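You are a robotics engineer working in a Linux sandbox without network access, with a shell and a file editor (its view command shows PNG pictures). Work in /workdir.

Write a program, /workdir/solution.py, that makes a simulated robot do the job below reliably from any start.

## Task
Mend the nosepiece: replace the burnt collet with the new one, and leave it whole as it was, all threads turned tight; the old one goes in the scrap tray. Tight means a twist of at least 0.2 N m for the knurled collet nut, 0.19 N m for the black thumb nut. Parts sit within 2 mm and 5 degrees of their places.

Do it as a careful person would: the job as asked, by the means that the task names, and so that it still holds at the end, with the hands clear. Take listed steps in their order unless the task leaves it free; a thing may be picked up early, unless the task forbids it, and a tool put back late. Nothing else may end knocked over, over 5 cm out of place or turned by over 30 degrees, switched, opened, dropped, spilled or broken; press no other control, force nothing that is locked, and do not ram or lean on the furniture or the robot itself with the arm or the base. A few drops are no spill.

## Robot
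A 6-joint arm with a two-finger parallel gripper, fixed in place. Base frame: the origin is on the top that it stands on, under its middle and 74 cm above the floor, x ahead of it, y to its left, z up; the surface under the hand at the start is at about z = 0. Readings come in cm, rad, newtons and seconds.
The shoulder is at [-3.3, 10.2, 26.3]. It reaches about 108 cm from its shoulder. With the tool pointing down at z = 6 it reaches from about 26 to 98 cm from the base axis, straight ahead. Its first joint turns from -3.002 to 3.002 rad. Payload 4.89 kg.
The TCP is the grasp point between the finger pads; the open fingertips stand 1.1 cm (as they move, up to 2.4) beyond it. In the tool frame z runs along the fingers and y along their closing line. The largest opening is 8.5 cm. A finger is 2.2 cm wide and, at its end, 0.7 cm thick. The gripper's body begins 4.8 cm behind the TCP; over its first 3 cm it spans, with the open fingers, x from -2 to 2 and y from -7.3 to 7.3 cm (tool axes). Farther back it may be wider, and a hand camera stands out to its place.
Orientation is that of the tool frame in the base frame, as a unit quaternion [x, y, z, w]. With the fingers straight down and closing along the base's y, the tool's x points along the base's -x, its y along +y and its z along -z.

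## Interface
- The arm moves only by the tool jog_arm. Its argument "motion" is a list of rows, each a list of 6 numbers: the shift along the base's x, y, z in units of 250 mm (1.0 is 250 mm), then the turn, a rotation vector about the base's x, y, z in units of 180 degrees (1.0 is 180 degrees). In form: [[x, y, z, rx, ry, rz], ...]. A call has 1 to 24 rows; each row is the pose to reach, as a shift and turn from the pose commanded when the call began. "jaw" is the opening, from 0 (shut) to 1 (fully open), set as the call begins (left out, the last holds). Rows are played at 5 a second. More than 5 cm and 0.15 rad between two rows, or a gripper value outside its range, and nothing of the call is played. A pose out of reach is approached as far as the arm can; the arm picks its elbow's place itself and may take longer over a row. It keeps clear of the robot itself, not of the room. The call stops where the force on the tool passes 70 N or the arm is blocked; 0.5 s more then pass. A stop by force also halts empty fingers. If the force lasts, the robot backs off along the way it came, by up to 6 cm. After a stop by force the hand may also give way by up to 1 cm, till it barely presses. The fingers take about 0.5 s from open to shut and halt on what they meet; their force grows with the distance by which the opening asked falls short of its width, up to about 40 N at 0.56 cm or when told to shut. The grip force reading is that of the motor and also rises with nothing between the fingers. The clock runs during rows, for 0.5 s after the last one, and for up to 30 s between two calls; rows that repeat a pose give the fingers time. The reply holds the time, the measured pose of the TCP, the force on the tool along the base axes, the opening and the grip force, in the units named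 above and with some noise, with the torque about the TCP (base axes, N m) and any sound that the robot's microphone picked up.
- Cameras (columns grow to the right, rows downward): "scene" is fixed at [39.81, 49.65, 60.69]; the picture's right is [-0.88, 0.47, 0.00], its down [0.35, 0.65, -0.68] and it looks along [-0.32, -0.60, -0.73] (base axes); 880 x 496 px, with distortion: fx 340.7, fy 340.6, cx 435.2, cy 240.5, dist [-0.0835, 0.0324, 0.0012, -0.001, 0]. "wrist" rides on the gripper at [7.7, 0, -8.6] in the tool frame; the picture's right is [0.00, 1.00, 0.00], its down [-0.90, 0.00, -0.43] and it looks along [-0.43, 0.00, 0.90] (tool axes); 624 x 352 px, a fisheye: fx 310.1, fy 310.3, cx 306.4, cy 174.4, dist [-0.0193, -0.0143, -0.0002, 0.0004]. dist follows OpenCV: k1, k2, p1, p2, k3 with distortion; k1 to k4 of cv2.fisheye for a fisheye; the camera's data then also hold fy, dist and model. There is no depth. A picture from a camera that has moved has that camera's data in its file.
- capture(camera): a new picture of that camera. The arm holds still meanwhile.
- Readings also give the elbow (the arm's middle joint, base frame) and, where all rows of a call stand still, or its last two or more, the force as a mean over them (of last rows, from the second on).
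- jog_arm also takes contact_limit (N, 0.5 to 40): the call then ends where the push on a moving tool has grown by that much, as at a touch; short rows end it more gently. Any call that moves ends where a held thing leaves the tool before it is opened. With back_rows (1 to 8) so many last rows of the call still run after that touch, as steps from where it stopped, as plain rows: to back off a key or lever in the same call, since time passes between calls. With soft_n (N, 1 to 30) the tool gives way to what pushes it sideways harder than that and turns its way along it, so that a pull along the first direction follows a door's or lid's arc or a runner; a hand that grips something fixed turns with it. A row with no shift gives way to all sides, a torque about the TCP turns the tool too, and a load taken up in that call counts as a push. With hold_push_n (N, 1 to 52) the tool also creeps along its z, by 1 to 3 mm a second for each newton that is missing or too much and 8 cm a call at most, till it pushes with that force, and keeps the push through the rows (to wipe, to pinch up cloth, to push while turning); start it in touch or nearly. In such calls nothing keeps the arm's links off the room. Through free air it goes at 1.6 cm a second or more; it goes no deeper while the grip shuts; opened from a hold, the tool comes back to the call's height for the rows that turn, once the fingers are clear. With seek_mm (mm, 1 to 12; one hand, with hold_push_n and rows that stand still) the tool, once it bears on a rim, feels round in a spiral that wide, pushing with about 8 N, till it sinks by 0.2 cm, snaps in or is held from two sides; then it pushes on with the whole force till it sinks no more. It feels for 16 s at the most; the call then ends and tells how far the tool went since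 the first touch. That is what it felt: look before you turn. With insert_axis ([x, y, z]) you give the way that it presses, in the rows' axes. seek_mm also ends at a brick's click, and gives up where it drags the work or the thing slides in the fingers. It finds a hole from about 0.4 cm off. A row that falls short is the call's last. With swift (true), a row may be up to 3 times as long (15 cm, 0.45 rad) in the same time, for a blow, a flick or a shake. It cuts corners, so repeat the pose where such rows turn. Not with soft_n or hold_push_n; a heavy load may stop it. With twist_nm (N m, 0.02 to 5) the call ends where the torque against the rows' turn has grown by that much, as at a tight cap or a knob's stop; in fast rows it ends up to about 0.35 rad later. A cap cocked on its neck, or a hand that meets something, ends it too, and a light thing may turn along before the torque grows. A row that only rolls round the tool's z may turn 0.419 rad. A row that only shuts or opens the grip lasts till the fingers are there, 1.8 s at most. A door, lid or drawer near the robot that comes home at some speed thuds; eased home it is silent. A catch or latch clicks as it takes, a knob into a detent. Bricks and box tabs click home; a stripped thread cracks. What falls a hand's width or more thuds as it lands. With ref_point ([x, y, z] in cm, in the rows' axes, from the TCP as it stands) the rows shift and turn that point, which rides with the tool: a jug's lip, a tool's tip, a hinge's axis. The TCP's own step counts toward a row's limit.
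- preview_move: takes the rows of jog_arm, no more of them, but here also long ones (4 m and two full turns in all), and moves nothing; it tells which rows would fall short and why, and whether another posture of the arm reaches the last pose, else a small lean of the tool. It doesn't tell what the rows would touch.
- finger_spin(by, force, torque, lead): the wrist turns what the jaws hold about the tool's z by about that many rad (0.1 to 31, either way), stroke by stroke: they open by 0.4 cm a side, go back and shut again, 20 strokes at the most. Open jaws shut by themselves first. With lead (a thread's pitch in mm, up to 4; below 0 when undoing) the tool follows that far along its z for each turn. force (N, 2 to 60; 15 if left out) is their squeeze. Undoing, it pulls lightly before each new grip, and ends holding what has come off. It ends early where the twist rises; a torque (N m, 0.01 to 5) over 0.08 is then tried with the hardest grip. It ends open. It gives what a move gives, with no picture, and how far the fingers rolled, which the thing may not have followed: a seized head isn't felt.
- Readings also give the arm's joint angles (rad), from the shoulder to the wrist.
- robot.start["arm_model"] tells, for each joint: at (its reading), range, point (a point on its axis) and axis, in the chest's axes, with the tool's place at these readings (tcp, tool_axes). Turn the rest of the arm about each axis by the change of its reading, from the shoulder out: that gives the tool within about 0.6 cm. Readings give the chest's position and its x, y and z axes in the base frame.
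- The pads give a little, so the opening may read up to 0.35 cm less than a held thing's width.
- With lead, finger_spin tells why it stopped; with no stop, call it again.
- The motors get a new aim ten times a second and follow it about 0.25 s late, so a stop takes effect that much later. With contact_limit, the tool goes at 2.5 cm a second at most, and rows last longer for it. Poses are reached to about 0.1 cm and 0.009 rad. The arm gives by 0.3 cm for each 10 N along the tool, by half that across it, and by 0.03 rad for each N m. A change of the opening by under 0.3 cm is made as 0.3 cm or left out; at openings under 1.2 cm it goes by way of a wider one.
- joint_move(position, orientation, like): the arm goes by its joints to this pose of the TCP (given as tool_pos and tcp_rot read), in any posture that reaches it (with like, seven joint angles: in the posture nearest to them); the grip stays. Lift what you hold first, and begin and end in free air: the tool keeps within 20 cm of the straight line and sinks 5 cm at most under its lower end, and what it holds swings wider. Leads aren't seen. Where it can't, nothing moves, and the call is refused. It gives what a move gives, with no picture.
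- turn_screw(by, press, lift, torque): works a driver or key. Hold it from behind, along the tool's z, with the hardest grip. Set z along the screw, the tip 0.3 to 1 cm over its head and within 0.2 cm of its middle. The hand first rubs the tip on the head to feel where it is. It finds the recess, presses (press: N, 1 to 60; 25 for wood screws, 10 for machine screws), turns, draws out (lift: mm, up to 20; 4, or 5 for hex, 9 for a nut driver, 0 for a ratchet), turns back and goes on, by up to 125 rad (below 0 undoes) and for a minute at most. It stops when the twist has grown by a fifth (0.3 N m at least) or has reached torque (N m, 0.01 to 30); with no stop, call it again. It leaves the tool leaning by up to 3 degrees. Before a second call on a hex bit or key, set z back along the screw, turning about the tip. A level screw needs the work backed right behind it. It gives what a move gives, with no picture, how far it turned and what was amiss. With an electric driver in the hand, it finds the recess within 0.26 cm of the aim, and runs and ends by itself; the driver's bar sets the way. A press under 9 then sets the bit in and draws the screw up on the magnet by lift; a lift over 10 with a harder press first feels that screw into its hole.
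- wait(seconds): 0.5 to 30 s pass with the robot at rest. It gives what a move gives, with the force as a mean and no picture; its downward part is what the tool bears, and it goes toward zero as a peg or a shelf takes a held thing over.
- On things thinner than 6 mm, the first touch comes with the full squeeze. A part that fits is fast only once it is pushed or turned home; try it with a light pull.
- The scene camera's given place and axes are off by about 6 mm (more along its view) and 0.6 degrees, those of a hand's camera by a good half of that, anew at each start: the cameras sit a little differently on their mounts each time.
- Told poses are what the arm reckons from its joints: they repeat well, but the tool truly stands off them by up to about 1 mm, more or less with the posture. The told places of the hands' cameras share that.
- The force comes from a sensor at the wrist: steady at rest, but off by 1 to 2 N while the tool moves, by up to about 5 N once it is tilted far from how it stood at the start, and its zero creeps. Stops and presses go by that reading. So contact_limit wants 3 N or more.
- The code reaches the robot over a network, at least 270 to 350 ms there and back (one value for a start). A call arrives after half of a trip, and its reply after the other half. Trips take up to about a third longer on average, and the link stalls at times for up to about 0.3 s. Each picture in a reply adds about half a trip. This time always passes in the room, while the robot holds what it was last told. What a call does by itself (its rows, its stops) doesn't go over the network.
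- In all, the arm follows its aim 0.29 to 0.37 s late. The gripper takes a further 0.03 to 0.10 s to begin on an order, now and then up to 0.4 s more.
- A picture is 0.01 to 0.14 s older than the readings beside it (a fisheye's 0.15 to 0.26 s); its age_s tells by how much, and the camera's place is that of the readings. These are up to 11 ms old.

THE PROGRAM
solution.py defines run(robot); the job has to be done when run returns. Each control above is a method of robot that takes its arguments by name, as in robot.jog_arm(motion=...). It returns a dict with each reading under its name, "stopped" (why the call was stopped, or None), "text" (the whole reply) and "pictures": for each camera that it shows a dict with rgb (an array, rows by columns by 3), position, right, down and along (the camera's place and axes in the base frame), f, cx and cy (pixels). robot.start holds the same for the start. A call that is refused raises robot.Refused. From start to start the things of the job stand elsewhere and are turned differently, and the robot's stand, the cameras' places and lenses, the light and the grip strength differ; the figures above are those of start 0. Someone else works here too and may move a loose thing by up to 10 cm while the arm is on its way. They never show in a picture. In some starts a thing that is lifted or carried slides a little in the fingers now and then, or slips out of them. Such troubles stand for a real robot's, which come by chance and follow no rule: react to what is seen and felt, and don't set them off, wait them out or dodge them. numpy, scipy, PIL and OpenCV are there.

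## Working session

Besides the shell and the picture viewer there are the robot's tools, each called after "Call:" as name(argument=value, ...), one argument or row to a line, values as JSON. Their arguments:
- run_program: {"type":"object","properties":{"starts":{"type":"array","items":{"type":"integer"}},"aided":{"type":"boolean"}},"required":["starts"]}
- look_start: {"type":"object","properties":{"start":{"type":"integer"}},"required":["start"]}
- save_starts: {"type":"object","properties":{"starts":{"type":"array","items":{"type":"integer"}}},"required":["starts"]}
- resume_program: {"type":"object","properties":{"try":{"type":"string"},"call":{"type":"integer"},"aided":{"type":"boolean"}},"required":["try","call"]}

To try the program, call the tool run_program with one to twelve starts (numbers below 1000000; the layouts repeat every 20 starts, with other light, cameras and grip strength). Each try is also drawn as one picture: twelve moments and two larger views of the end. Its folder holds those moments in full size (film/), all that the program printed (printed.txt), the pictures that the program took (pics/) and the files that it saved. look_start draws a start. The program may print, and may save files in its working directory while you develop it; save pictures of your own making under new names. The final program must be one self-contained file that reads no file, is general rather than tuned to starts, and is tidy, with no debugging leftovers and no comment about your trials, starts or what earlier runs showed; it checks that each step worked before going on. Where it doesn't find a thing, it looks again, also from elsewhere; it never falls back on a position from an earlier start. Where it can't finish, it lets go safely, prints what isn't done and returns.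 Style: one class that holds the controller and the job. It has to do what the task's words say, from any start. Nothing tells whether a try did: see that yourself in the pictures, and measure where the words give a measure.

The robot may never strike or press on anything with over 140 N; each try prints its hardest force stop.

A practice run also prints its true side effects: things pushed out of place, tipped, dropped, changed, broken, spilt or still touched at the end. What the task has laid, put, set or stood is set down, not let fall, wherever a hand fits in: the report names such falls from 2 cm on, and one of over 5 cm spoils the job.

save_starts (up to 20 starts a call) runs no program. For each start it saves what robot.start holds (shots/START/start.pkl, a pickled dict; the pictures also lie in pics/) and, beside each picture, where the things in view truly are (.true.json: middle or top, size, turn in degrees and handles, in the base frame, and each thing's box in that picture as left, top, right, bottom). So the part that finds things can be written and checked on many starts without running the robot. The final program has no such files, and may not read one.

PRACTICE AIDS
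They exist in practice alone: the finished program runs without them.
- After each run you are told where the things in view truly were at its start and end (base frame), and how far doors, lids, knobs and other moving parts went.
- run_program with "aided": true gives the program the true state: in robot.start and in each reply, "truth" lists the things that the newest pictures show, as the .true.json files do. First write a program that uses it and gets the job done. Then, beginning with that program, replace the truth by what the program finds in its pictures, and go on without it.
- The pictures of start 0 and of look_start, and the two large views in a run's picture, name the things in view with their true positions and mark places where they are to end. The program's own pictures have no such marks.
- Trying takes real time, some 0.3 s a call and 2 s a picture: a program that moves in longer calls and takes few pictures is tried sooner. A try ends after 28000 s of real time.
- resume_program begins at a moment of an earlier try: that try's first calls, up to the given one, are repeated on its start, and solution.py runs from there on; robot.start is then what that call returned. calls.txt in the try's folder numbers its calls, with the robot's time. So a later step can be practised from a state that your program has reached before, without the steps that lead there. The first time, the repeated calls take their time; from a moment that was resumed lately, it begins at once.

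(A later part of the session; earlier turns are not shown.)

```bash
cd /workdir && cat src/a_geometry.py src/b_vision.py
```

```text
"""Replace the burnt collet of a stud gun's nosepiece.

Things are found by fitting their shapes to the edges in the hand camera's pictures.
Lengths are in cm and angles in rad. A pose is a 4x4 matrix in the base frame.
"""
from types import SimpleNamespace

import cv2
import numpy as np
from numpy.linalg import inv, norm
from scipy.spatial.transform import Rotation

UP = np.array([0.0, 0.0, 1.0])
POINTING_DOWN = np.diag([-1.0, 1.0, -1.0])
FULL_OPENING = 8.5
WRIST_LIMIT = 2.8
LEAN_LIMIT = np.radians(54)
SURVEY_HEIGHT = 34.0
MAP_SPAN, MAP_CELL = 45.0, 0.1
GOOD_FIT = 0.4
TORQUE_AIM, TORQUE_LEAST = 0.36, 0.28

# Colours as hue (degrees), its tolerance and the least saturation, in log-chroma.
HUES = {"bench": (-133, 26, 0.10), "teal": (180, 24, 0.07), "red": (5, 14, 0.45),
        "copper": (34, 22, 0.14), "brass": (76, 24, 0.16)}
BENCH_COLOUR = np.array([0.75, 0.86, 1.0])


# ---------------------------------------------------------------- poses and shapes

def rotation(vector):
    return cv2.Rodrigues(np.asarray(vector, float))[0]


def frame(position=(0, 0, 0), turn=(0, 0, 0)):
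    """A pose; turn is a rotation vector or a rotation matrix."""
    pose = np.eye(4)
    pose[:3, :3] = turn if np.ndim(turn) == 2 else rotation(turn)
    pose[:3, 3] = position
    return pose


def raised(pose, height):
    return frame(UP * height) @ pose


def moved(pose, points):
    return np.asarray(points, float) @ pose[:3, :3].T + pose[:3, 3]


def unit(vectors):
    return vectors / (norm(vectors, axis=-1, keepdims=True) + 1e-12)


def wrapped(angle):
    return (angle + np.pi) % (2 * np.pi) - np.pi


def heading(angle):
    return np.array([np.cos(angle), np.sin(angle), 0.0])


def bearing(vector):
    return np.arctan2(vector[1], vector[0])


def angle_between(a, b):
    return np.arctan2(norm(np.cross(a, b)), a @ b)


def swing(a, b):
    """The rotation vector of the shortest turn from direction a to direction b."""
    return unit(np.cross(a, b)) * angle_between(a, b)


def all_round(count):
    return np.arange(count) * 2 * np.pi / count


def attitude(yaw, lean=(0, 0, 0)):
    """The tool's orientation: pointing down, turned by yaw, then leant by a rotation vector."""
    return rotation(lean) @ rotation(UP * yaw) @ POINTING_DOWN


def yaw_and_lean(pose):
    lean = swing(-UP, pose[:3, 2])
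    return bearing(-rotation(-lean) @ pose[:3, 0]), lean


def circle(radius, x=0.0, y=0.0):
    angles = all_round(32 if radius > 0.7 else 20)
    return np.c_[x + radius * np.cos(angles), y + radius * np.sin(angles)]


def oblong(x0, x1, y0, y1):
    return np.array([[x0, y0], [x1, y0], [x1, y1], [x0, y1]], float)


def edge_rows(start, end, face_a, face_b, sharp):
    """Samples along one edge: point, direction, both faces' normals, sharpness."""
    count = max(1, round(norm(end - start) / 0.3))
    return [np.r_[start + (end - start) * (i + 0.5) / count, unit(end - start), face_a, face_b, sharp]
            for i in range(count)]


def solid(outline, z0, z1, taper=1.0, sharp=(True, True)):
    """A convex prism, narrowing by taper towards its top. Rims that aren't sharp show only in outline."""
    middle = outline.mean(0)
    low = np.c_[outline, np.full(len(outline), z0)]
    high = np.c_[middle + (outline - middle) * taper, np.full(len(outline), z1)]
    low_next, high_next = np.roll(low, -1, 0), np.roll(high, -1, 0)
    sides = unit(np.cross(low_next - low, high - low))
    edges = []
    for i, side in enumerate(sides):
        edges += edge_rows(low[i], high[i], sides[i - 1], side, len(outline) < 8)
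        edges += edge_rows(low[i], low_next[i], side, -UP, sharp[0])
        edges += edge_rows(high[i], high_next[i], side, UP, sharp[1])
    planes = np.r_[np.c_[sides, -(sides * low).sum(1)], [[0, 0, -1, z0], [0, 0, 1, -z1]]]
    return np.array(edges), planes, np.r_[low, high]


def mark(outline, z, facing=1):
    """The outline of a hole or a label on a level face."""
    ring = np.c_[outline, np.full(len(outline), z)]
    rows = [edge_rows(a, b, facing * UP, facing * UP, True) for a, b in zip(ring, np.roll(ring, -1, 0))]
    return np.vstack(rows), None, None


def shape_of(*pieces):
    """A shape made of solids and marks."""
    solids = [(planes, corners) for _, planes, corners in pieces if planes is not None]
    return SimpleNamespace(edges=np.vstack([edges for edges, _, _ in pieces]), solids=solids,
                           corners=np.vstack([corners for _, corners in solids]))


def joined(things):
    """One shape from (shape, pose) pairs."""
    pieces = []
    for shape, pose in things:
        edges = shape.edges.copy()
        edges[:, :12] = (edges[:, :12].reshape(-1, 3) @ pose[:3, :3].T).reshape(-1, 12)
        edges[:, :3] += pose[:3, 3]
        pieces.append((edges, None, None))
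        pieces += [(edges[:0], planes @ inv(pose), moved(pose, corners)) for planes, corners in shape.solids]
    return shape_of(*pieces)


def middle_of(shape, pose):
    return moved(pose, (shape.corners.min(0) + shape.corners.max(0)) / 2)


def resting(shape, turn, spot):
    """The pose in which a shape, so turned, stands on a spot with its middle over it."""
    pose = frame(turn=turn)
    offset = np.r_[middle_of(shape, pose)[:2], moved(pose, shape.corners)[:, 2].min()]
    return frame(spot - offset, turn)


def hidden(shape, points, eye):
    """Which of the points the shape's solids hide from the eye."""
    result = np.zeros(len(points), bool)
    for planes, _ in shape.solids:
        slope = (eye - points) @ planes[:, :3].T + 1e-12
        cut = -(points @ planes[:, :3].T + planes[:, 3] + 0.01) / slope
        result |= np.where(slope > 0, cut, 1).min(1) > np.where(slope < 0, cut, 0).max(1).clip(0)
    return result


# The stand's frame lies on the bench under the spindle, x through the legs, the label towards -y.
STAND = shape_of(
    solid(oblong(-7.55, 7.55, -5.74, 5.14), 0, 0.8, sharp=(False, True)),
    mark(oblong(-4.62, 4.62, -5.12, -3.67), 0.81),
    solid(oblong(-2.85, 2.85, -2.73, 2.73), 0.8, 1.8, sharp=(True, False)),
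    solid(oblong(-5.77, 5.77, -2.07, 2.07), 1.85, 2.57),
    solid(circle(1.45), 2.57, 3.4), solid(circle(0.93), 3.4, 5.03), mark(circle(0.52), 5.03),
    *[solid(circle(0.62, x), 2.57, 6.6) for x in (-4.8, 4.8)],
    *[solid(circle(0.33, x), 6.6, 8.23) for x in (-4.8, 4.8)],
    *[solid(circle(0.72, x, y), 0.8, 1.1, sharp=(False, False)) for x in (-6.38, 6.38) for y in (-4.4, 3.8)])
TRAY = shape_of(
    solid(oblong(-6.2, 6.2, -4.7, 4.7), 0, 0.4, sharp=(False, False)),
    *[solid(oblong(x, x + 0.4, -4.7, 4.7), 0, 3.0, sharp=(False, False)) for x in (-6.6, 6.2)],
    *[solid(oblong(-6.2, 6.2, y, y + 0.4), 0, 3.0, sharp=(False, False)) for y in (-5.1, 4.7)])
COLLET = shape_of(solid(circle(0.5), 0, 1.4), solid(circle(0.85), 1.4, 1.75),
                  solid(circle(0.58), 1.75, 4.0), mark(circle(0.25), 4.0))
COLLET_NUT = shape_of(solid(circle(1.49), 0, 1.66, sharp=(True, False)),
                      solid(circle(1.49), 1.66, 1.8, taper=0.91, sharp=(False, True)),
                      mark(circle(0.63), 1.8), mark(circle(0.95), 0, facing=-1))
THUMB_NUT = shape_of(solid(circle(0.76), 0, 1.1), solid(circle(1.28), 1.1, 2.2),
                     mark(circle(0.41), 2.2), mark(circle(0.41), 0, facing=-1))
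FOOT = shape_of(solid(oblong(-6, 6, -1.69, 1.69), 0, 0.9), solid(circle(1.28), 0.9, 1.9), mark(circle(0.94), 1.9),
                mark(circle(0.94), 0, facing=-1),
                *[mark(circle(0.52, x), z, facing) for x in (-4.8, 4.8) for z, facing in ((0.9, 1), (0, -1))])


def tip_length(width):
    """How far the fingertips stand beyond the TCP at an opening."""
    return np.interp(width, [0, 1.2, 3.0, 4.5, 6.5, 8.5], [2.45, 2.48, 2.41, 2.24, 1.85, 1.13])


def block(low, high, spacing):
    """Points that fill a box."""
    axes = [np.linspace(a, b, int(abs(b - a) / spacing) + 2) for a, b in zip(low, high)]
    return np.stack(np.meshgrid(*axes), -1).reshape(-1, 3)


def finger_blocks(width):
    """Both fingers' pads and links as blocks of points, in the tool frame."""
    half, tip = width / 2, tip_length(width)
    finger = [block((-1.1, half, tip - 3.75), (1.1, half + 0.75, tip), 0.4),
              block((-0.9, half + 0.7, tip - 4.2), (0.9, half + 1.5, tip - 0.7), 0.8),
              block((-2, half, -4.2), (2, half + 3.1, tip - 4.2), 1.0),
              block((-2, 0, -9.3), (2, max(6.2, half + 3.1), -4.8), 1.4)]
    return finger + [points * [1, -1, 1] for points in finger]


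def hand_points(width):
    """The fingers, the gripper's body, the wrist and the camera as points, in the tool frame."""
    body = [np.c_[circle(4.0 if z > -16 else 5.0)[::2], np.full(16, z)] for z in np.arange(-6.3, -30, -2)]
    return np.vstack([*finger_blocks(width), *body, block((-6, -2, -13), (-4, 2, -8.3), 1.5),
                      block((6.4, -1.4, -11.6), (10.2, 1.4, -7.9), 1.2)])


# ---------------------------------------------------------------- vision

def make_view(picture, mount, bench, fingers=()):
    """A picture made ready for fitting.

    mount corrects the camera's told pose, bench is the bench's colour in this camera,
    and fingers are blocks of points that stand in the way.
    """
    left, _, right = np.linalg.svd(np.c_[picture["right"], picture["down"], picture["along"]])
    rgb = picture["rgb"].astype(np.float32)
    view = SimpleNamespace(
        pose=frame(picture["position"], left @ right) @ mount, fisheye=picture["model"] == "fisheye",
        focal=np.array([picture["f"], picture["fy"]]), centre=np.array([picture["cx"], picture["cy"]]),
        dist=picture["dist"], image=cv2.GaussianBlur(np.sqrt(rgb / 255 + 0.02), (0, 0), 0.6), paints={},
        colour=(cv2.GaussianBlur(rgb, (0, 0), 0.8) + 8) * np.float32(BENCH_COLOUR / bench))
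    clear = np.ones(rgb.shape[:2], np.float32)
    if view.fisheye:
        rows, columns = np.indices(clear.shape)
        clear[np.hypot(columns - view.centre[0], rows - view.centre[1]) > 0.49 * clear.shape[1]] = 0
    for points in fingers:
        cv2.fillConvexPoly(clear, cv2.convexHull(project(view, points).round().astype(np.int32)), 0)
    view.clear = cv2.erode(clear, np.ones((5, 5)), borderValue=0)
    return view


def project(view, points):
    local = (points - view.pose[:3, 3]) @ view.pose[:3, :3]
    k = view.dist
    if view.fisheye:
        off = np.hypot(local[..., 0], local[..., 1]) + 1e-12
        angle = np.arctan2(off, local[..., 2])
        a2 = np.minimum(angle, 1.3) ** 2
        flat = local[..., :2] * (angle * (1 + a2 * (k[0] + a2 * (k[1] + a2 * (k[2] + a2 * k[3])))) / off)[..., None]
    else:
        flat = local[..., :2] / np.maximum(local[..., 2:], 1e-3)
        x, y = flat[..., 0], flat[..., 1]
        r2 = np.minimum(x * x + y * y, 4.0)
        gain = 1 + r2 * (k[0] + r2 * (k[1] + r2 * k[4])) + 2 * k[2] * y + 2 * k[3] * x
        flat = np.stack([x * gain + k[3] * r2, y * gain + k[2] * r2], -1)
    return flat * view.focal + view.centre


def sample(image, pixels):
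    """The image's values at the pixels, zero outside it."""
    if pixels.size == 0:
        return np.zeros(pixels.shape[:-1] + image.shape[2:])
    flat = np.clip(pixels, -9, 9999).reshape(-1, pixels.shape[-2], 2).astype(np.float32)
    values = cv2.remap(image, flat, None, cv2.INTER_LINEAR, borderMode=cv2.BORDER_CONSTANT)
    return values.reshape(pixels.shape[:-1] + image.shape[2:])


def ramp(value, zero, one):
    return np.clip((value - zero) / (one - zero), 0, 1)


def paint_map(view, paint):
    """How well each pixel fits a paint, from 0 to 1."""
    if paint not in view.paints:
        red, green, blue = np.log(view.colour).transpose(2, 0, 1)
        saturation, light = np.hypot(red - green, green - blue), view.colour.max(2)
        if paint in HUES:
            hue, tolerance, least = HUES[paint]
            off = np.degrees(abs(wrapped(np.arctan2(green - blue, red - green) - np.radians(hue))))
            match = ramp(off, 1.3 * tolerance, 0.7 * tolerance) * ramp(saturation, 0.7 * least, 1.3 * least)
        elif paint == "burnt":
            match = ramp(light, 0.45, 0.3)
        elif paint == "black":
            match = np.maximum(ramp(saturation, 0.15, 0.1) * ramp(light, 0.9, 0.7), ramp(light, 0.3, 0.2))
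        else:
            match = (1 - sum(paint_map(view, other) for other in ("bench", "teal", "red"))).clip(0)
        view.paints[paint] = (match * view.clear).astype(np.float32)
    return view.paints[paint]


def ground_grid(centre, span, cell, z=0.0):
    steps = np.arange(-round(span / cell), round(span / cell) + 1) * cell
    x, y = np.meshgrid(centre[0] + steps, centre[1] + steps)
    return np.stack([x, y, np.full_like(x, z)], -1)


def bench_colour(picture, mount, centre, span, share):
    """The colour of the bluest share of the ground that a picture shows round a centre."""
    view = make_view(picture, mount, BENCH_COLOUR)
    colours = sample(view.colour, project(view, ground_grid(centre, span, span / 60))).reshape(-1, 3)
    colours = colours[colours.min(1) > 45]
    if len(colours) < 50:
        return BENCH_COLOUR * 150
    blueness = colours[:, 2] / colours[:, 0]
    return np.median(colours[blueness >= np.quantile(blueness, 1 - share)], 0)


def ground_plan(views, paint, grid):
    """How well all views that show a grid point agree that it has the paint."""
    logs, count = 0, 0
    for view in views:
        pixels = project(view, grid)
        seen = sample(view.clear, pixels)
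        logs = logs + seen * np.log(sample(paint_map(view, paint), pixels) + 0.1)
        count = count + seen
    return np.where(count > 0.5, np.exp(logs / np.maximum(count, 0.5)) - 0.1, 0).astype(np.float32)


def guesses(views, shape, paint, turns, centre, span, levels=(0.0,), cell=0.3):
    """Rough poses of a shape where the views show its paint in its outline, best first."""
    plans, found = {}, []
    for turn in turns:
        pose = resting(shape, turn, np.zeros(3))
        half = int((abs(moved(pose, shape.corners)[:, :2]).max() + 1.2) / cell) + 2
        inside = np.zeros((2 * half + 1,) * 2, np.float32)
        for _, corners in shape.solids:
            outline = (moved(pose, corners)[:, :2] / cell + half).round().astype(np.int32)
            cv2.fillConvexPoly(inside, cv2.convexHull(outline), 1)
        around = cv2.dilate(inside, np.ones((3, 3)), iterations=max(2, round(0.9 / cell))) - inside
        for level in levels:
            z = round(2 * (level + min(middle_of(shape, pose)[2], 1.0))) / 2
            grid = ground_grid(centre, span, cell, z)
            if z not in plans:
                plans[z] = ground_plan(views, paint, grid)
            response = cv2.filter2D(plans[z], -1, inside / inside.sum() - around / around.sum())
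            for _ in range(4):
                _, value, _, (column, row) = cv2.minMaxLoc(response)
                found.append((value, frame([*grid[row, column, :2], level]) @ pose))
                cv2.circle(response, (column, row), half, 0, -1)
    return sorted(found, key=lambda guess: -guess[0])


def visible_edges(view, shape, pose, screen=None):
    """The edge samples of a shape that the view shows: points, pixels, and normals in the picture."""
    rows = shape.edges
    eye = moved(inv(pose), view.pose[:3, 3])
    sight = unit(eye - rows[:, :3])
    front_a, front_b = (sight * rows[:, 6:9]).sum(1), (sight * rows[:, 9:12]).sum(1)
    rows = rows[np.where(rows[:, 12] > 0, np.maximum(front_a, front_b) > 0.08, front_a * front_b < 0)]
    rows = rows[~hidden(shape, rows[:, :3], eye)]
    points = moved(pose, rows[:, :3])
    pixels = project(view, points)
    along = project(view, moved(pose, rows[:, :3] + 0.05 * rows[:, 3:6])) - pixels
    keep = sample(view.clear, pixels) > 0.9
    if screen is not None:
        keep &= ~hidden(screen, points, view.pose[:3, 3])
    return points[keep], pixels[keep], unit(along[keep] @ [[0, 1], [-1, 0]])


def edge_search(view, pixels, normals, reach):
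    """The offset along each normal to the likeliest edge, and the trust in that edge from 0 to 1."""
    steps = np.arange(-reach - 1.0, reach + 1.01, 0.5)
    line = pixels[:, None] + steps[:, None] * normals[:, None]
    beside = normals[:, None, ::-1] * [1, -1]
    before, here, after = (sample(view.image, line + k * beside) for k in (-1, 0, 1))
    profile = (before + here + after) / 3
    across = norm(profile[:, 2:] - profile[:, :-2], axis=2)
    left, peak, right = across[:, :-2], across[:, 1:-1], across[:, 2:]
    slant = norm(after - before, axis=2)[:, 2:-2] / (2 * peak + 1e-6)
    trust = ((peak >= left) & (peak > right)) * ramp(peak, 0.008, 0.035) / (1 + (slant / 0.6) ** 4)
    steps = steps[2:-2]
    best = np.arange(len(pixels)), (trust * np.sqrt(peak) * np.exp(-(steps / reach) ** 2)).argmax(1)
    shift = 0.25 * (left - right)[best] / np.minimum((left - 2 * peak + right)[best], -1e-6)
    return steps[best[1]] + shift.clip(-0.5, 0.5), trust[best]


def adjust(views, shape, pose, spread, reaches, basis=None, screen=None, mount_spread=(0,) * 6):
    """Fit a shape's pose to the edges in the views; gives the pose and a correction of the camera's mount.

    spread says how far the pose may shift along and turn about the axes of basis,
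    mount_spread the same for the camera. Each reach (pixels) makes one round.
    """
    basis = frame(middle_of(shape, pose)) if basis is None else basis
    local, scale, state = inv(basis) @ pose, np.r_[spread, mount_spread], np.zeros(12)
    mount = np.eye(4)
    for reach in reaches:
        slopes, offsets, trusts = [], [], []
        for view in views:
            view = SimpleNamespace(**{**vars(view), "pose": view.pose @ mount})
            points, pixels, normals = visible_edges(view, shape, pose, screen)
            offset, trust = edge_search(view, pixels, normals, reach)
            pull = ((project(view, points + 0.01 * np.eye(3)[:, None]) - pixels) * normals).sum(2).T / 0.01
            slopes.append(np.hstack([sign * vectors @ axes[:3, :3] for sign, axes in ((1, basis), (-1, view.pose))
                                     for vectors in (pull, np.cross(points - axes[:3, 3], pull))]))
            offsets.append(offset)
            trusts.append(trust)
        slope, offset, trust = np.vstack(slopes) * scale, np.concatenate(offsets), np.concatenate(trusts)
        step = np.zeros(12)
        for width in (0.6, 0.4, 0.3, 0.25):
            weighted = slope.T * (trust / (1 + ((offset - slope @ step) / (width * reach)) ** 2))
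            step = np.linalg.solve(weighted @ slope + np.eye(12), weighted @ offset - state)
        state += step
        change = (state * scale).reshape(4, 3)
        pose, mount = basis @ frame(*change[:2]) @ local, frame(*change[2:])
    return pose, mount


def agreement(views, shape, pose, paint=None, screen=None):
    """The share of a shape's edges that the views show in place, with its paint on one side."""
    scores = []
    for view in views:
        _, pixels, normals = visible_edges(view, shape, pose, screen)
        offset, trust = edge_search(view, pixels, normals, 1.5)
        score = trust * np.exp(-(offset / 1.1) ** 2)
        if paint:
            sides = pixels + np.array([-2.5, -1.5, 1.5, 2.5])[:, None, None] * normals
            score *= 0.2 + 0.8 * sample(paint_map(view, paint), sides).max(0)
        scores.append(score)
    scores = np.concatenate(scores)
    return scores.sum() / (len(scores) + 10)


def best_fit(views, shape, paint, poses, spread, screen=None):
    """Refine each of the poses; gives the score and the pose of the best."""
    def refined(pose, reaches):
        pose = adjust(views, shape, pose, spread, reaches, screen=screen)[0]
        return agreement(views, shape, pose, paint, screen), pose

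    rough = sorted((refined(pose, (8, 5, 3)) for pose in poses), key=lambda fit: -fit[0])
    return max((refined(pose, (4, 3, 2, 2)) for _, pose in rough[:5]), key=lambda fit: fit[0], default=(0.0, None))


def stand_evidence(view, grid):
    """Where, on a grid of 1 cm, a view shows a teal plate with red on it and bench all round, else wide bench."""
    teal, red, bench = (sample(paint_map(view, paint), project(view, grid)) for paint in ("teal", "red", "bench"))
    around = (cv2.blur(bench, (31, 31)) * 31 ** 2 - cv2.blur(bench, (19, 19)) * 19 ** 2) / (31 ** 2 - 19 ** 2)
    plate = cv2.blur(teal, (13, 13)).clip(0, 0.4) * (0.3 + ramp(cv2.blur(red, (9, 9)), 0, 0.04))
    return plate * around ** 2 + 0.04 * cv2.blur(bench, (51, 51))
```

```bash
cd /workdir && sed -n 1,420p src/c_job.py
```

```text
# ---------------------------------------------------------------- the things of the job

STANDING = [np.eye(3), rotation([np.pi, 0, 0])]
LYING = [rotation(UP * yaw) @ rotation([0, np.pi / 2, 0]) for yaw in all_round(10)]
FLAT = [rotation(UP * yaw) for yaw in all_round(24)[:12]]
FOOT_TURNS = [flat @ turn for flat in FLAT for turn in STANDING] + LYING
NUDGES = [np.zeros(3)] + [heading(angle + 9 * radius) * radius for radius, count in ((0.07, 6), (0.15, 9))
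                          for angle in all_round(count)]


def make_part(name, shape, paint, seat, width, band, pinch, rim, caught, lead=0.0, shoulder=-9.0):
    """A part of the nosepiece, its own z upwards from its underside.

    seat is its place on the stand. It is gripped width wide on a band of heights, the fingertips at
    pinch and clear of a shoulder. Lowered onto the stand, it may meet a rim at that height, and it
    is in once it is lower than caught. lead is the pitch of its thread.
    """
    return SimpleNamespace(name=name, shape=shape, paint=paint, seat=seat, width=width, band=band, pinch=pinch,
                           rim=rim, caught=caught, lead=lead, shoulder=shoulder, pose=None, mounted=False,
                           turns=FOOT_TURNS if shape is FOOT else STANDING + LYING)


def tilt_of(pose):
    return angle_between(pose[:3, 2], UP)


def pitch_of(grip):
    """How far a part's axis is off pointing back along the tool; grip is its pose in the tool frame."""
    return angle_between(grip[:3, 2], -UP)


def upward_of(grip):
    """The direction in the tool frame to turn upwards when the part is set down, as near upright as can be."""
    pitch = pitch_of(grip)
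    lean = next(pitch - tilt for tilt in (0, np.pi / 2, np.pi) if pitch - tilt < LEAN_LIMIT)
    return rotation(unit(swing(-UP, grip[:3, 2])) * lean) @ -UP


class Mender:
    """The controller and the job.

    A step that goes wrong and can be taken again raises InterruptedError; one that can't, RuntimeError.
    """

    def __init__(self, robot):
        self.robot, self.state = robot, robot.start
        self.mount, self.bench = np.eye(4), None
        self.stand = self.ground = self.inland = None
        self.held = self.grip = self.held_width = None
        self.rest_force = 0.0
        self.thumb_nuts = [make_part(f"{side} thumb nut", THUMB_NUT, "black", (x, 0, 7.5), 2.6, (1.1, 2.2), 0.75,
                                     rim=8.3, caught=8.6, lead=0.125) for side, x in (("left", -4.8), ("right", 4.8))]
        self.foot = make_part("foot", FOOT, "metal", (0, 0, 6.6), 3.4, (0.05, 0.85), 0.15, rim=8.3, caught=7.0)
        self.collet_nut = make_part("collet nut", COLLET_NUT, "brass", (0, 0, 4.2), 3.0, (0.1, 1.65), 0.45,
                                    rim=7.7, caught=4.9, lead=0.15)
        self.burnt, self.new = (make_part(name, COLLET, paint, (0, 0, 3.6), 1.2, (1.9, 3.95), 2.2,
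                                          rim=5.1, caught=4.0, shoulder=1.85)
                                for name, paint in (("burnt collet", "burnt"), ("new collet", "copper")))
        self.tray = SimpleNamespace(name="scrap tray", shape=TRAY, paint="red", turns=FLAT, pose=None)
        self.assembly = [*self.thumb_nuts, self.foot, self.collet_nut, self.burnt]

    # ------------------------------------------------------------ moving

    @property
    def tool(self):
        return frame(self.state["tool_pos"], Rotation.from_quat(self.state["tcp_rot"]).as_matrix())

    @property
    def wrist(self):
        return self.state["joint angles"][-1]

    @property
    def force(self):
        return self.state.get("mean force", self.state["contact_force"])[2]

    def wrist_at(self, pose):
        """The last joint's angle with the tool at a pose."""
        def roll(tool):
            outward = (tool[:3, 3] - 24 * tool[:3, 2]) * [1, 1, 0]
            return np.arctan2(outward @ tool[:3, 1], -outward @ tool[:3, 0])
        return wrapped(self.wrist + roll(pose) - roll(self.tool))

    def upright_tool(self, position, wrist):
        """The pose that points straight down at a position, with the last joint at an angle."""
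        return frame(position, attitude(self.wrist_at(frame(position, POINTING_DOWN)) - wrist))

    def jog(self, rows, **options):
        """Play rows (cm and rad); tells whether they ran to their end."""
        motion = (np.array(rows, float) / [25, 25, 25, np.pi, np.pi, np.pi]).tolist()
        self.state = self.robot.jog_arm(motion=motion, **options)
        if self.held and self.state["gripper_width"] < 0.5 * self.held_width:
            part, self.held = self.held, None
            part.pose, part.mounted = resting(part.shape, np.eye(3), self.tool[:3, 3] * [1, 1, 0]), False
            raise InterruptedError(f"the {part.name} slipped out of the fingers")
        return not self.state["stopped"]

    def follow(self, poses, **options):
        origin = self.tool
        for first in range(0, len(poses), 20):
            chunk = poses[first:first + 20]
            turns = Rotation.from_matrix([pose[:3, :3] @ origin[:3, :3].T for pose in chunk]).as_rotvec()
            if not self.jog(np.c_[[pose[:3, 3] - origin[:3, 3] for pose in chunk], turns], **options):
                return False
            origin = chunk[-1]
        return True

    def path(self, start, goal, step=3.5):
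        """Poses from start to goal, turning the way round that the last joint allows."""
        (yaw, lean), (end_yaw, end_lean) = yaw_and_lean(start), yaw_and_lean(goal)
        unwound = self.wrist_at(start) - self.wrist_at(goal)
        turn, shift = unwound + wrapped(end_yaw - yaw - unwound), goal[:3, 3] - start[:3, 3]
        count = int(max(norm(shift) / step, (abs(turn) + norm(end_lean - lean)) / 0.14)) + 1
        return [frame(start[:3, 3] + share * shift, attitude(yaw + share * turn, lean + share * (end_lean - lean)))
                for share in np.arange(1, count + 1) / count]

    def move(self, goal):
        if not self.follow(self.path(self.tool, goal) + [goal]):
            raise InterruptedError(f"the arm was stopped: {self.state['stopped']}")

    def settle(self, goal):
        """Move to a pose and correct what is left over."""
        for _ in range(4):
            self.move(goal)
            error = inv(goal) @ self.tool
            if norm(error[:2, 3]) < 0.025 and Rotation.from_matrix(error[:3, :3]).magnitude() < 0.005:
                break

    def feel(self, rise, limit, step=0.2):
        """Move straight up or down till the force grows by limit; tells whether it did."""
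        return not self.follow(self.path(self.tool, raised(self.tool, rise), step), contact_limit=limit)

    def shift(self, rise):
        """Raise the commanded pose and hold it long enough to read the force."""
        self.jog([[0, 0, rise, 0, 0, 0]] * 3)

    def roll(self, angle, lead=0.0, step=0.41, **options):
        """Turn the upright tool about its axis, anticlockwise from above, rising by lead for each turn."""
        count = int(abs(angle) / step) + 1
        shares = [*np.arange(1, count + 1) / count, 1, 1]
        return self.jog([[0, 0, share * angle * lead / (2 * np.pi), 0, 0, share * angle] for share in shares],
                        **options)

    def set_opening(self, width):
        self.jog([np.zeros(6)], jaw=min(1.0, width / FULL_OPENING))

    def close_on(self, part, width):
        self.set_opening(0.0)
        if abs(self.state["gripper_width"] - width) > 0.45:
            self.set_opening(width + 1.2)
            part.mounted = False
            raise InterruptedError(f"the fingers did not close on the {part.name}")

    def hold(self, part, grip):
        self.held, self.grip, self.held_width = part, grip, self.state["gripper_width"]

    def release(self):
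        part, self.held = self.held, None
        part.pose = self.tool @ self.grip
        self.set_opening(self.held_width + 1.1)

    # ------------------------------------------------------------ keeping clear

    def things(self, without=None):
        """Shapes and poses of all known things that aren't in the hand."""
        return [(STAND, self.stand)] + [(thing.shape, thing.pose) for thing in (*self.assembly, self.new, self.tray)
                                        if thing.pose is not None and thing is not without and thing is not self.held]

    def cells(self, points):
        """Columns and rows of points in the maps."""
        index = (points[..., :2] - self.map_centre[:2] + MAP_SPAN) / MAP_CELL
        return index.round().clip(0, 2 * MAP_SPAN / MAP_CELL).astype(np.int32)

    def at(self, chart, points):
        cells = self.cells(points)
        return chart[cells[..., 1], cells[..., 0]]

    def terrain(self, margin, without=None):
        """A map of the height of everything on the bench, widened by a margin."""
        heights = np.zeros_like(self.ground)
        solids = [moved(pose, corners) for shape, pose in self.things(without) for _, corners in shape.solids]
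        for corners in sorted(solids, key=lambda points: points[:, 2].max()):
            cv2.fillConvexPoly(heights, cv2.convexHull(self.cells(corners)), float(corners[:, 2].max()))
        size = 2 * round(margin / MAP_CELL) + 1
        return cv2.dilate(np.maximum(heights, self.ground), cv2.getStructuringElement(cv2.MORPH_ELLIPSE, (size, size)))

    def intrusion(self, terrain, tool, points, gap):
        """How much points that ride with the tool come closer to the terrain than a gap."""
        points = moved(tool, points)
        return (self.at(terrain, points) + gap - points[:, 2]).clip(0, 1).sum()

    def outline(self):
        """The hand and what it holds, as points in the tool frame."""
        points = hand_points(self.state["gripper_width"])
        return np.vstack([points, moved(self.grip, self.held.shape.edges[::3, :3])]) if self.held else points

    def travel(self, goal):
        """Go up, across and down to a pose, high enough to pass over everything."""
        start, terrain, points = self.tool, self.terrain(1.2).clip(3.8), self.outline()
        height = min(start[2, 3], goal[2, 3])
        while True:
            ends = [raised(pose, max(0.0, height - pose[2, 3])) for pose in (start, goal)]
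            across = [ends[0], *self.path(*ends)]
            if height > SURVEY_HEIGHT or not any(self.intrusion(terrain, pose, points, 0.8) for pose in across):
                break
            height += 1.0
        if not self.follow(self.path(start, ends[0]) + across[1:] + self.path(ends[1], goal) + [goal]):
            raise InterruptedError(f"the arm was stopped: {self.state['stopped']}")

    def clear_above(self, pose):
        """The pose, raised as far as it takes to clear everything."""
        terrain, points = self.terrain(1.2).clip(3.8), self.outline()
        while pose[2, 3] < SURVEY_HEIGHT and self.intrusion(terrain, pose, points, 0.8):
            pose = raised(pose, 0.5)
        return pose

    def in_front(self, direction):
        """Whether a direction points to the free side of the bench, the label's side of the stand."""
        return unit(direction[:2]) @ self.stand[:2, 1] < -0.85

    # ------------------------------------------------------------ looking

    def shoot(self):
        """A picture from the hand, and what stands in its way."""
        picture = self.robot.capture(camera="wrist")["pictures"]["wrist"]
        return picture, [moved(self.tool, points) for points in finger_blocks(self.state["gripper_width"])]

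    def view(self, shot):
        return make_view(shot[0], self.mount, self.bench, shot[1])

    def viewpoint(self, spot, height, wrist, offset):
        """A tool pose over a spot, moved by an offset towards the camera's side."""
        pose = self.upright_tool([spot[0], spot[1], height], wrist)
        return self.upright_tool(pose[:3, 3] + offset * pose[:3, 0], wrist)

    def circle_round(self, spot, height, offset, count=3):
        """Pictures of a spot from all round."""
        if not self.held:
            self.move(self.clear_above(self.tool))
            self.set_opening(6.0)
        wrists, shots = all_round(count) - np.pi * (1 - 1 / count), []
        for wrist in wrists[::-1] if self.wrist > 0 else wrists:
            self.travel(self.clear_above(self.viewpoint(spot, height, wrist, offset)))
            shots.append(self.shoot())
        return shots

    def find_stand(self):
        """Go over the likeliest places in turn till the hand camera makes out the stand."""
        grid = ground_grid(np.zeros(3), 100, 1.0, 0.8)
        untried = abs(norm(grid[..., :2], axis=2) - 65) < 33
        evidence, picture = np.zeros(untried.shape), self.robot.start["pictures"]["scene"]
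        whole = joined([(STAND, np.eye(4))] + [(part.shape, frame(part.seat)) for part in self.assembly])
        self.move(raised(self.tool, max(0.0, SURVEY_HEIGHT + 2 - self.tool[2, 3])))
        for _ in range(8):
            view = make_view(picture, np.eye(4), bench_colour(picture, np.eye(4), np.zeros(3), 100, 0.2))
            evidence = np.maximum(evidence, stand_evidence(view, grid))
            place = grid[untried][evidence[untried].argmax()]
            untried &= norm(grid - place, axis=2) > 12
            self.move(self.viewpoint(place, SURVEY_HEIGHT + 2, 0.0, 4.0))
            shot = self.shoot()
            self.bench = bench_colour(shot[0], self.mount, place, 30, 0.7)
            view = self.view(shot)
            rough = [pose for _, pose in guesses([view], STAND, "teal", FLAT, place, 25, cell=0.5)[:6]]
            poses = [pose @ frame([0, -0.3, 0], UP * yaw) @ frame([0, 0.3, 0]) for pose in rough for yaw in (0, np.pi)]
            score, self.stand = best_fit([view], whole, None, poses, (1, 1, 0.6, 0, 0, 0.15))
            if score > GOOD_FIT:
                self.stand[2, 3] = 0.0
                return whole, shot
            evidence = np.maximum(evidence, stand_evidence(view, grid))
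            picture = self.robot.capture(camera="scene")["pictures"]["scene"]
        raise RuntimeError("the nosepiece is nowhere to be seen")

    def calibrate(self, whole, shots, reaches):
        """Fit the stand's pose and the camera's mount together."""
        self.stand, correction = adjust([self.view(shot) for shot in shots], whole, self.stand,
                                        (1, 1, 0.1, 0.001, 0.001, 0.1), reaches,
                                        mount_spread=(0.35, 0.35, 0.6, 0.007, 0.007, 0.007))
        self.mount = self.mount @ correction
        for part in self.assembly:
            part.pose, part.mounted = self.seat(part), True

    def map_ground(self, views):
        """Carve the space over the bench: wherever a view shows bench behind a point, nothing stands."""
        def bare(points):
            return np.max([sample(paint_map(view, "bench"), project(view, points)) for view in views], 0) > 0.5

        grid = ground_grid(self.map_centre, MAP_SPAN, 0.5)
        bench = cv2.morphologyEx(bare(grid).astype(np.uint8), cv2.MORPH_CLOSE, np.ones((2, 2)))
        _, labels, sizes, _ = cv2.connectedComponentsWithStats(bench)
        top = cv2.convexHull(cv2.findNonZero((labels == 1 + sizes[1:, cv2.CC_STAT_AREA].argmax()).astype(np.uint8)))
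        top = cv2.fillConvexPoly(np.zeros_like(bench), top, 1)
        seen = np.max([sample(view.clear, project(view, grid)) for view in views], 0) > 0.9
        behind = moved(inv(self.stand), grid)[..., 1] > 0
        self.ground = np.zeros((round(2 * MAP_SPAN / MAP_CELL) + 1,) * 2, np.float32)
        blocked = seen & (bench == 0) & ~bare(grid) & ((top > 0) | behind) & (self.at(self.terrain(0.9), grid) == 0)
        heights = np.zeros(blocked.shape, np.float32)
        for height in np.arange(1.0, SURVEY_HEIGHT - 3):
            heights[blocked] = height
            blocked[blocked] = ~bare(grid[blocked] + height * UP)
        self.ground, self.inland = (cv2.resize(chart, self.ground.shape, interpolation=cv2.INTER_NEAREST)
                                    for chart in (heights, 0.5 * cv2.distanceTransform(top, cv2.DIST_L2, 3)))

    def survey(self):
        """Find the stand, calibrate the hand camera on it, and map what stands round it."""
        whole, shot = self.find_stand()
        shots, self.map_centre = [shot], self.stand[:3, 3].copy()
        for wrist in all_round(4) - 0.75 * np.pi:
            self.move(self.viewpoint(self.map_centre, SURVEY_HEIGHT, wrist, 9.0))
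            shots.append(self.shoot())
        self.calibrate(whole, shots, (10, 8, 6, 4, 3, 2))
        self.bench = np.median([bench_colour(picture, self.mount, self.map_centre, 25, 0.8) for picture, _ in shots], 0)
        views = [self.view(shot) for shot in shots]
        for thing in (self.tray, self.new):
            sightings = self.sightings(thing, views, self.map_centre, 40)
            thing.pose = sightings[0] if sightings else None
        self.map_ground(views)
        shots += self.circle_round(self.map_centre, 14.0, 0.0, count=4)
        self.calibrate(whole, shots, (5, 4, 3, 2, 2))
        views = [self.view(shot) for shot in shots]
        if agreement(views, whole, self.stand) < GOOD_FIT:
            raise RuntimeError("the nosepiece could not be measured")
        self.map_ground(views)

    def seat(self, part):
        return self.stand @ frame(part.seat)

    def rough_poses(self, thing, views, centre, span):
        """Poses at which the thing's colour shows and no known thing accounts for it, best first."""
        if thing is self.tray:
            return [pose for _, pose in guesses(views, TRAY, "red", FLAT, centre, span, cell=0.5)]
        others = joined([(shape, pose) for shape, pose in self.things(thing) if shape is not TRAY])
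        masked = [SimpleNamespace(**{**vars(view), "clear": view.clear.copy()}) for view in views]
        for view in masked:
            for _, corners in others.solids[1:]:
                cv2.fillConvexPoly(view.clear, cv2.convexHull(project(view, corners).round().astype(np.int32)), 0)
        return [pose for value, pose in guesses(masked, thing.shape, thing.paint, thing.turns, centre, span, (0.0, 1.0))
                if value > 0.05]

    def identify(self, thing, views, poses):
        """The score and pose of the best fit, starting from each of the poses."""
        screen = joined(self.things(thing))
        spread = (1, 1, 0, 0, 0, 0.2) if thing is self.tray else (0.5, 0.5, 0.4, 0.3, 0.3, 0.3)
        score, pose = best_fit(views, thing.shape, thing.paint, poses, spread, screen)
        if pose is not None and abs(pose[2, 2]) > 0.99 and thing is not self.tray:
            basis = frame(middle_of(thing.shape, pose))
            pose = basis @ frame(turn=swing(pose[:3, 2], UP * pose[2, 2])) @ inv(basis) @ pose
            pose = adjust(views, thing.shape, pose, (0.3, 0.3, 0.2, 0, 0, 0.1), (3, 2, 2), screen=screen)[0]
        return score, pose

    def sightings(self, thing, views, centre, span):
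        """Poses at which views from afar may show the thing, best first."""
        groups = {}
        for pose in self.rough_poses(thing, views, centre, span):
            spot = tuple(middle_of(thing.shape, pose)[:2])
            groups.setdefault(next((key for key in groups if norm(np.subtract(key, spot)) < 3), spot), []).append(pose)
        fits = [self.identify(thing, views, poses[:12]) for poses in list(groups.values())[:4]]
        return [pose for score, pose in sorted(fits, key=lambda fit: -fit[0]) if score > 0.6 * GOOD_FIT]

    def inspect(self, thing, pose):
        """Look closely round a pose; tells whether the thing is there, and notes its true pose."""
        spot = middle_of(thing.shape, pose)
        height = 14.0 if thing.shape in (TRAY, FOOT) else 9.0
        views = [self.view(shot) for shot in self.circle_round(spot, height + pose[2, 3] * 0.7, 2.0)]
        poses = [pose] + self.rough_poses(thing, views, spot, 6)[:28]
        if thing is not self.tray and norm(self.seat(thing)[:2, 3] - spot[:2]) < 6:
            poses += [raised(self.seat(thing), height) for height in (0.0, 0.6)]
        score, found = self.identify(thing, views, poses)
        if score < GOOD_FIT:
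            return False
        if thing is self.foot and found[:3, 0] @ pose[:3, 0] < 0:
            found = found @ frame(turn=UP * np.pi)
        thing.pose = found
        if thing is not self.tray:
            offset = found[:3, 3] - self.seat(thing)[:3, 3]
            thing.mounted = norm(offset[:2]) < 0.35 and -0.3 < offset[2] < 1.2 and tilt_of(found) < 0.1
        return True

    def locate(self, thing):
        """Find a thing: where it was last, else wherever wider views from several places suggest."""
        last, thing.pose = thing.pose, None
        if last is not None and self.inspect(thing, last):
            return
        places = moved(self.stand, [[0, 0, 0], [0, -20, 0], [-20, -5, 0], [20, -5, 0], [0, 12, 0], [0, -8, 0]])
        for place in places if last is None else [last[:3, 3], *places]:
            views = [self.view(shot) for shot in self.circle_round(place, 22.0, 2.0)]
            if any(self.inspect(thing, pose) for pose in self.sightings(thing, views, place, 32)[:3]):
                return
        raise RuntimeError(f"the {thing.name} is nowhere to be seen")

    def still_there(self, thing):
        """Whether a picture from where the hand is shows the thing at its noted pose."""
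        view, screen = self.view(self.shoot()), joined(self.things(thing))
        pose = adjust([view], thing.shape, thing.pose, (0.3, 0.3, 0, 0, 0, 0.05), (7, 4, 2), screen=screen)[0]
        shift = norm(middle_of(thing.shape, pose) - middle_of(thing.shape, thing.pose))
        return shift < 0.3 and agreement([view], thing.shape, pose, thing.paint, screen) > 0.7 * GOOD_FIT

    def measure_grip(self):
        """See how the held part sits in the fingers now; gives the view."""
        view, part, tool = self.view(self.shoot()), self.held, self.tool
        basis, fits = tool @ frame(UP * (tip_length(self.held_width) - 0.7)), []
        for x, z, pitch in ((0, 0, 0), (0.3, 0, 0), (-0.3, 0, 0), (0, 0.3, 0), (0, 0, 0.2), (0, 0, -0.2)):
            pose = basis @ frame([x, 0, z], [0, pitch, 0]) @ inv(basis) @ tool @ self.grip
            pose = adjust([view], part.shape, pose, (0.2, 0, 0.1, 0, 0.08, 0), (7, 4, 3, 2, 2), basis)[0]
            fits.append((agreement([view], part.shape, pose, part.paint), pose))
        score, pose = max(fits, key=lambda fit: fit[0])
        before = agreement([view], part.shape, tool @ self.grip, part.paint)
        if score > GOOD_FIT and score > before + 0.08:
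            self.grip = inv(tool) @ pose
        return view

    # ------------------------------------------------------------ picking up and setting down

    def ways_to_grip(self, part):
        """Tool orientations for a loose part, each with its width and a line that the pads should cover."""
        axis, middle = part.pose[:3, 2], middle_of(part.shape, part.pose)
        band = moved(part.pose, np.outer(np.linspace(*part.band, 15), UP))
        if part is self.foot:
            grips = [(part.pose[:3, 1], part.width, band)]
        elif abs(axis[2]) > 0.95:
            grips = [(unit(np.cross(axis, heading(yaw))), part.width, band) for yaw in all_round(24)[:12]]
        else:
```

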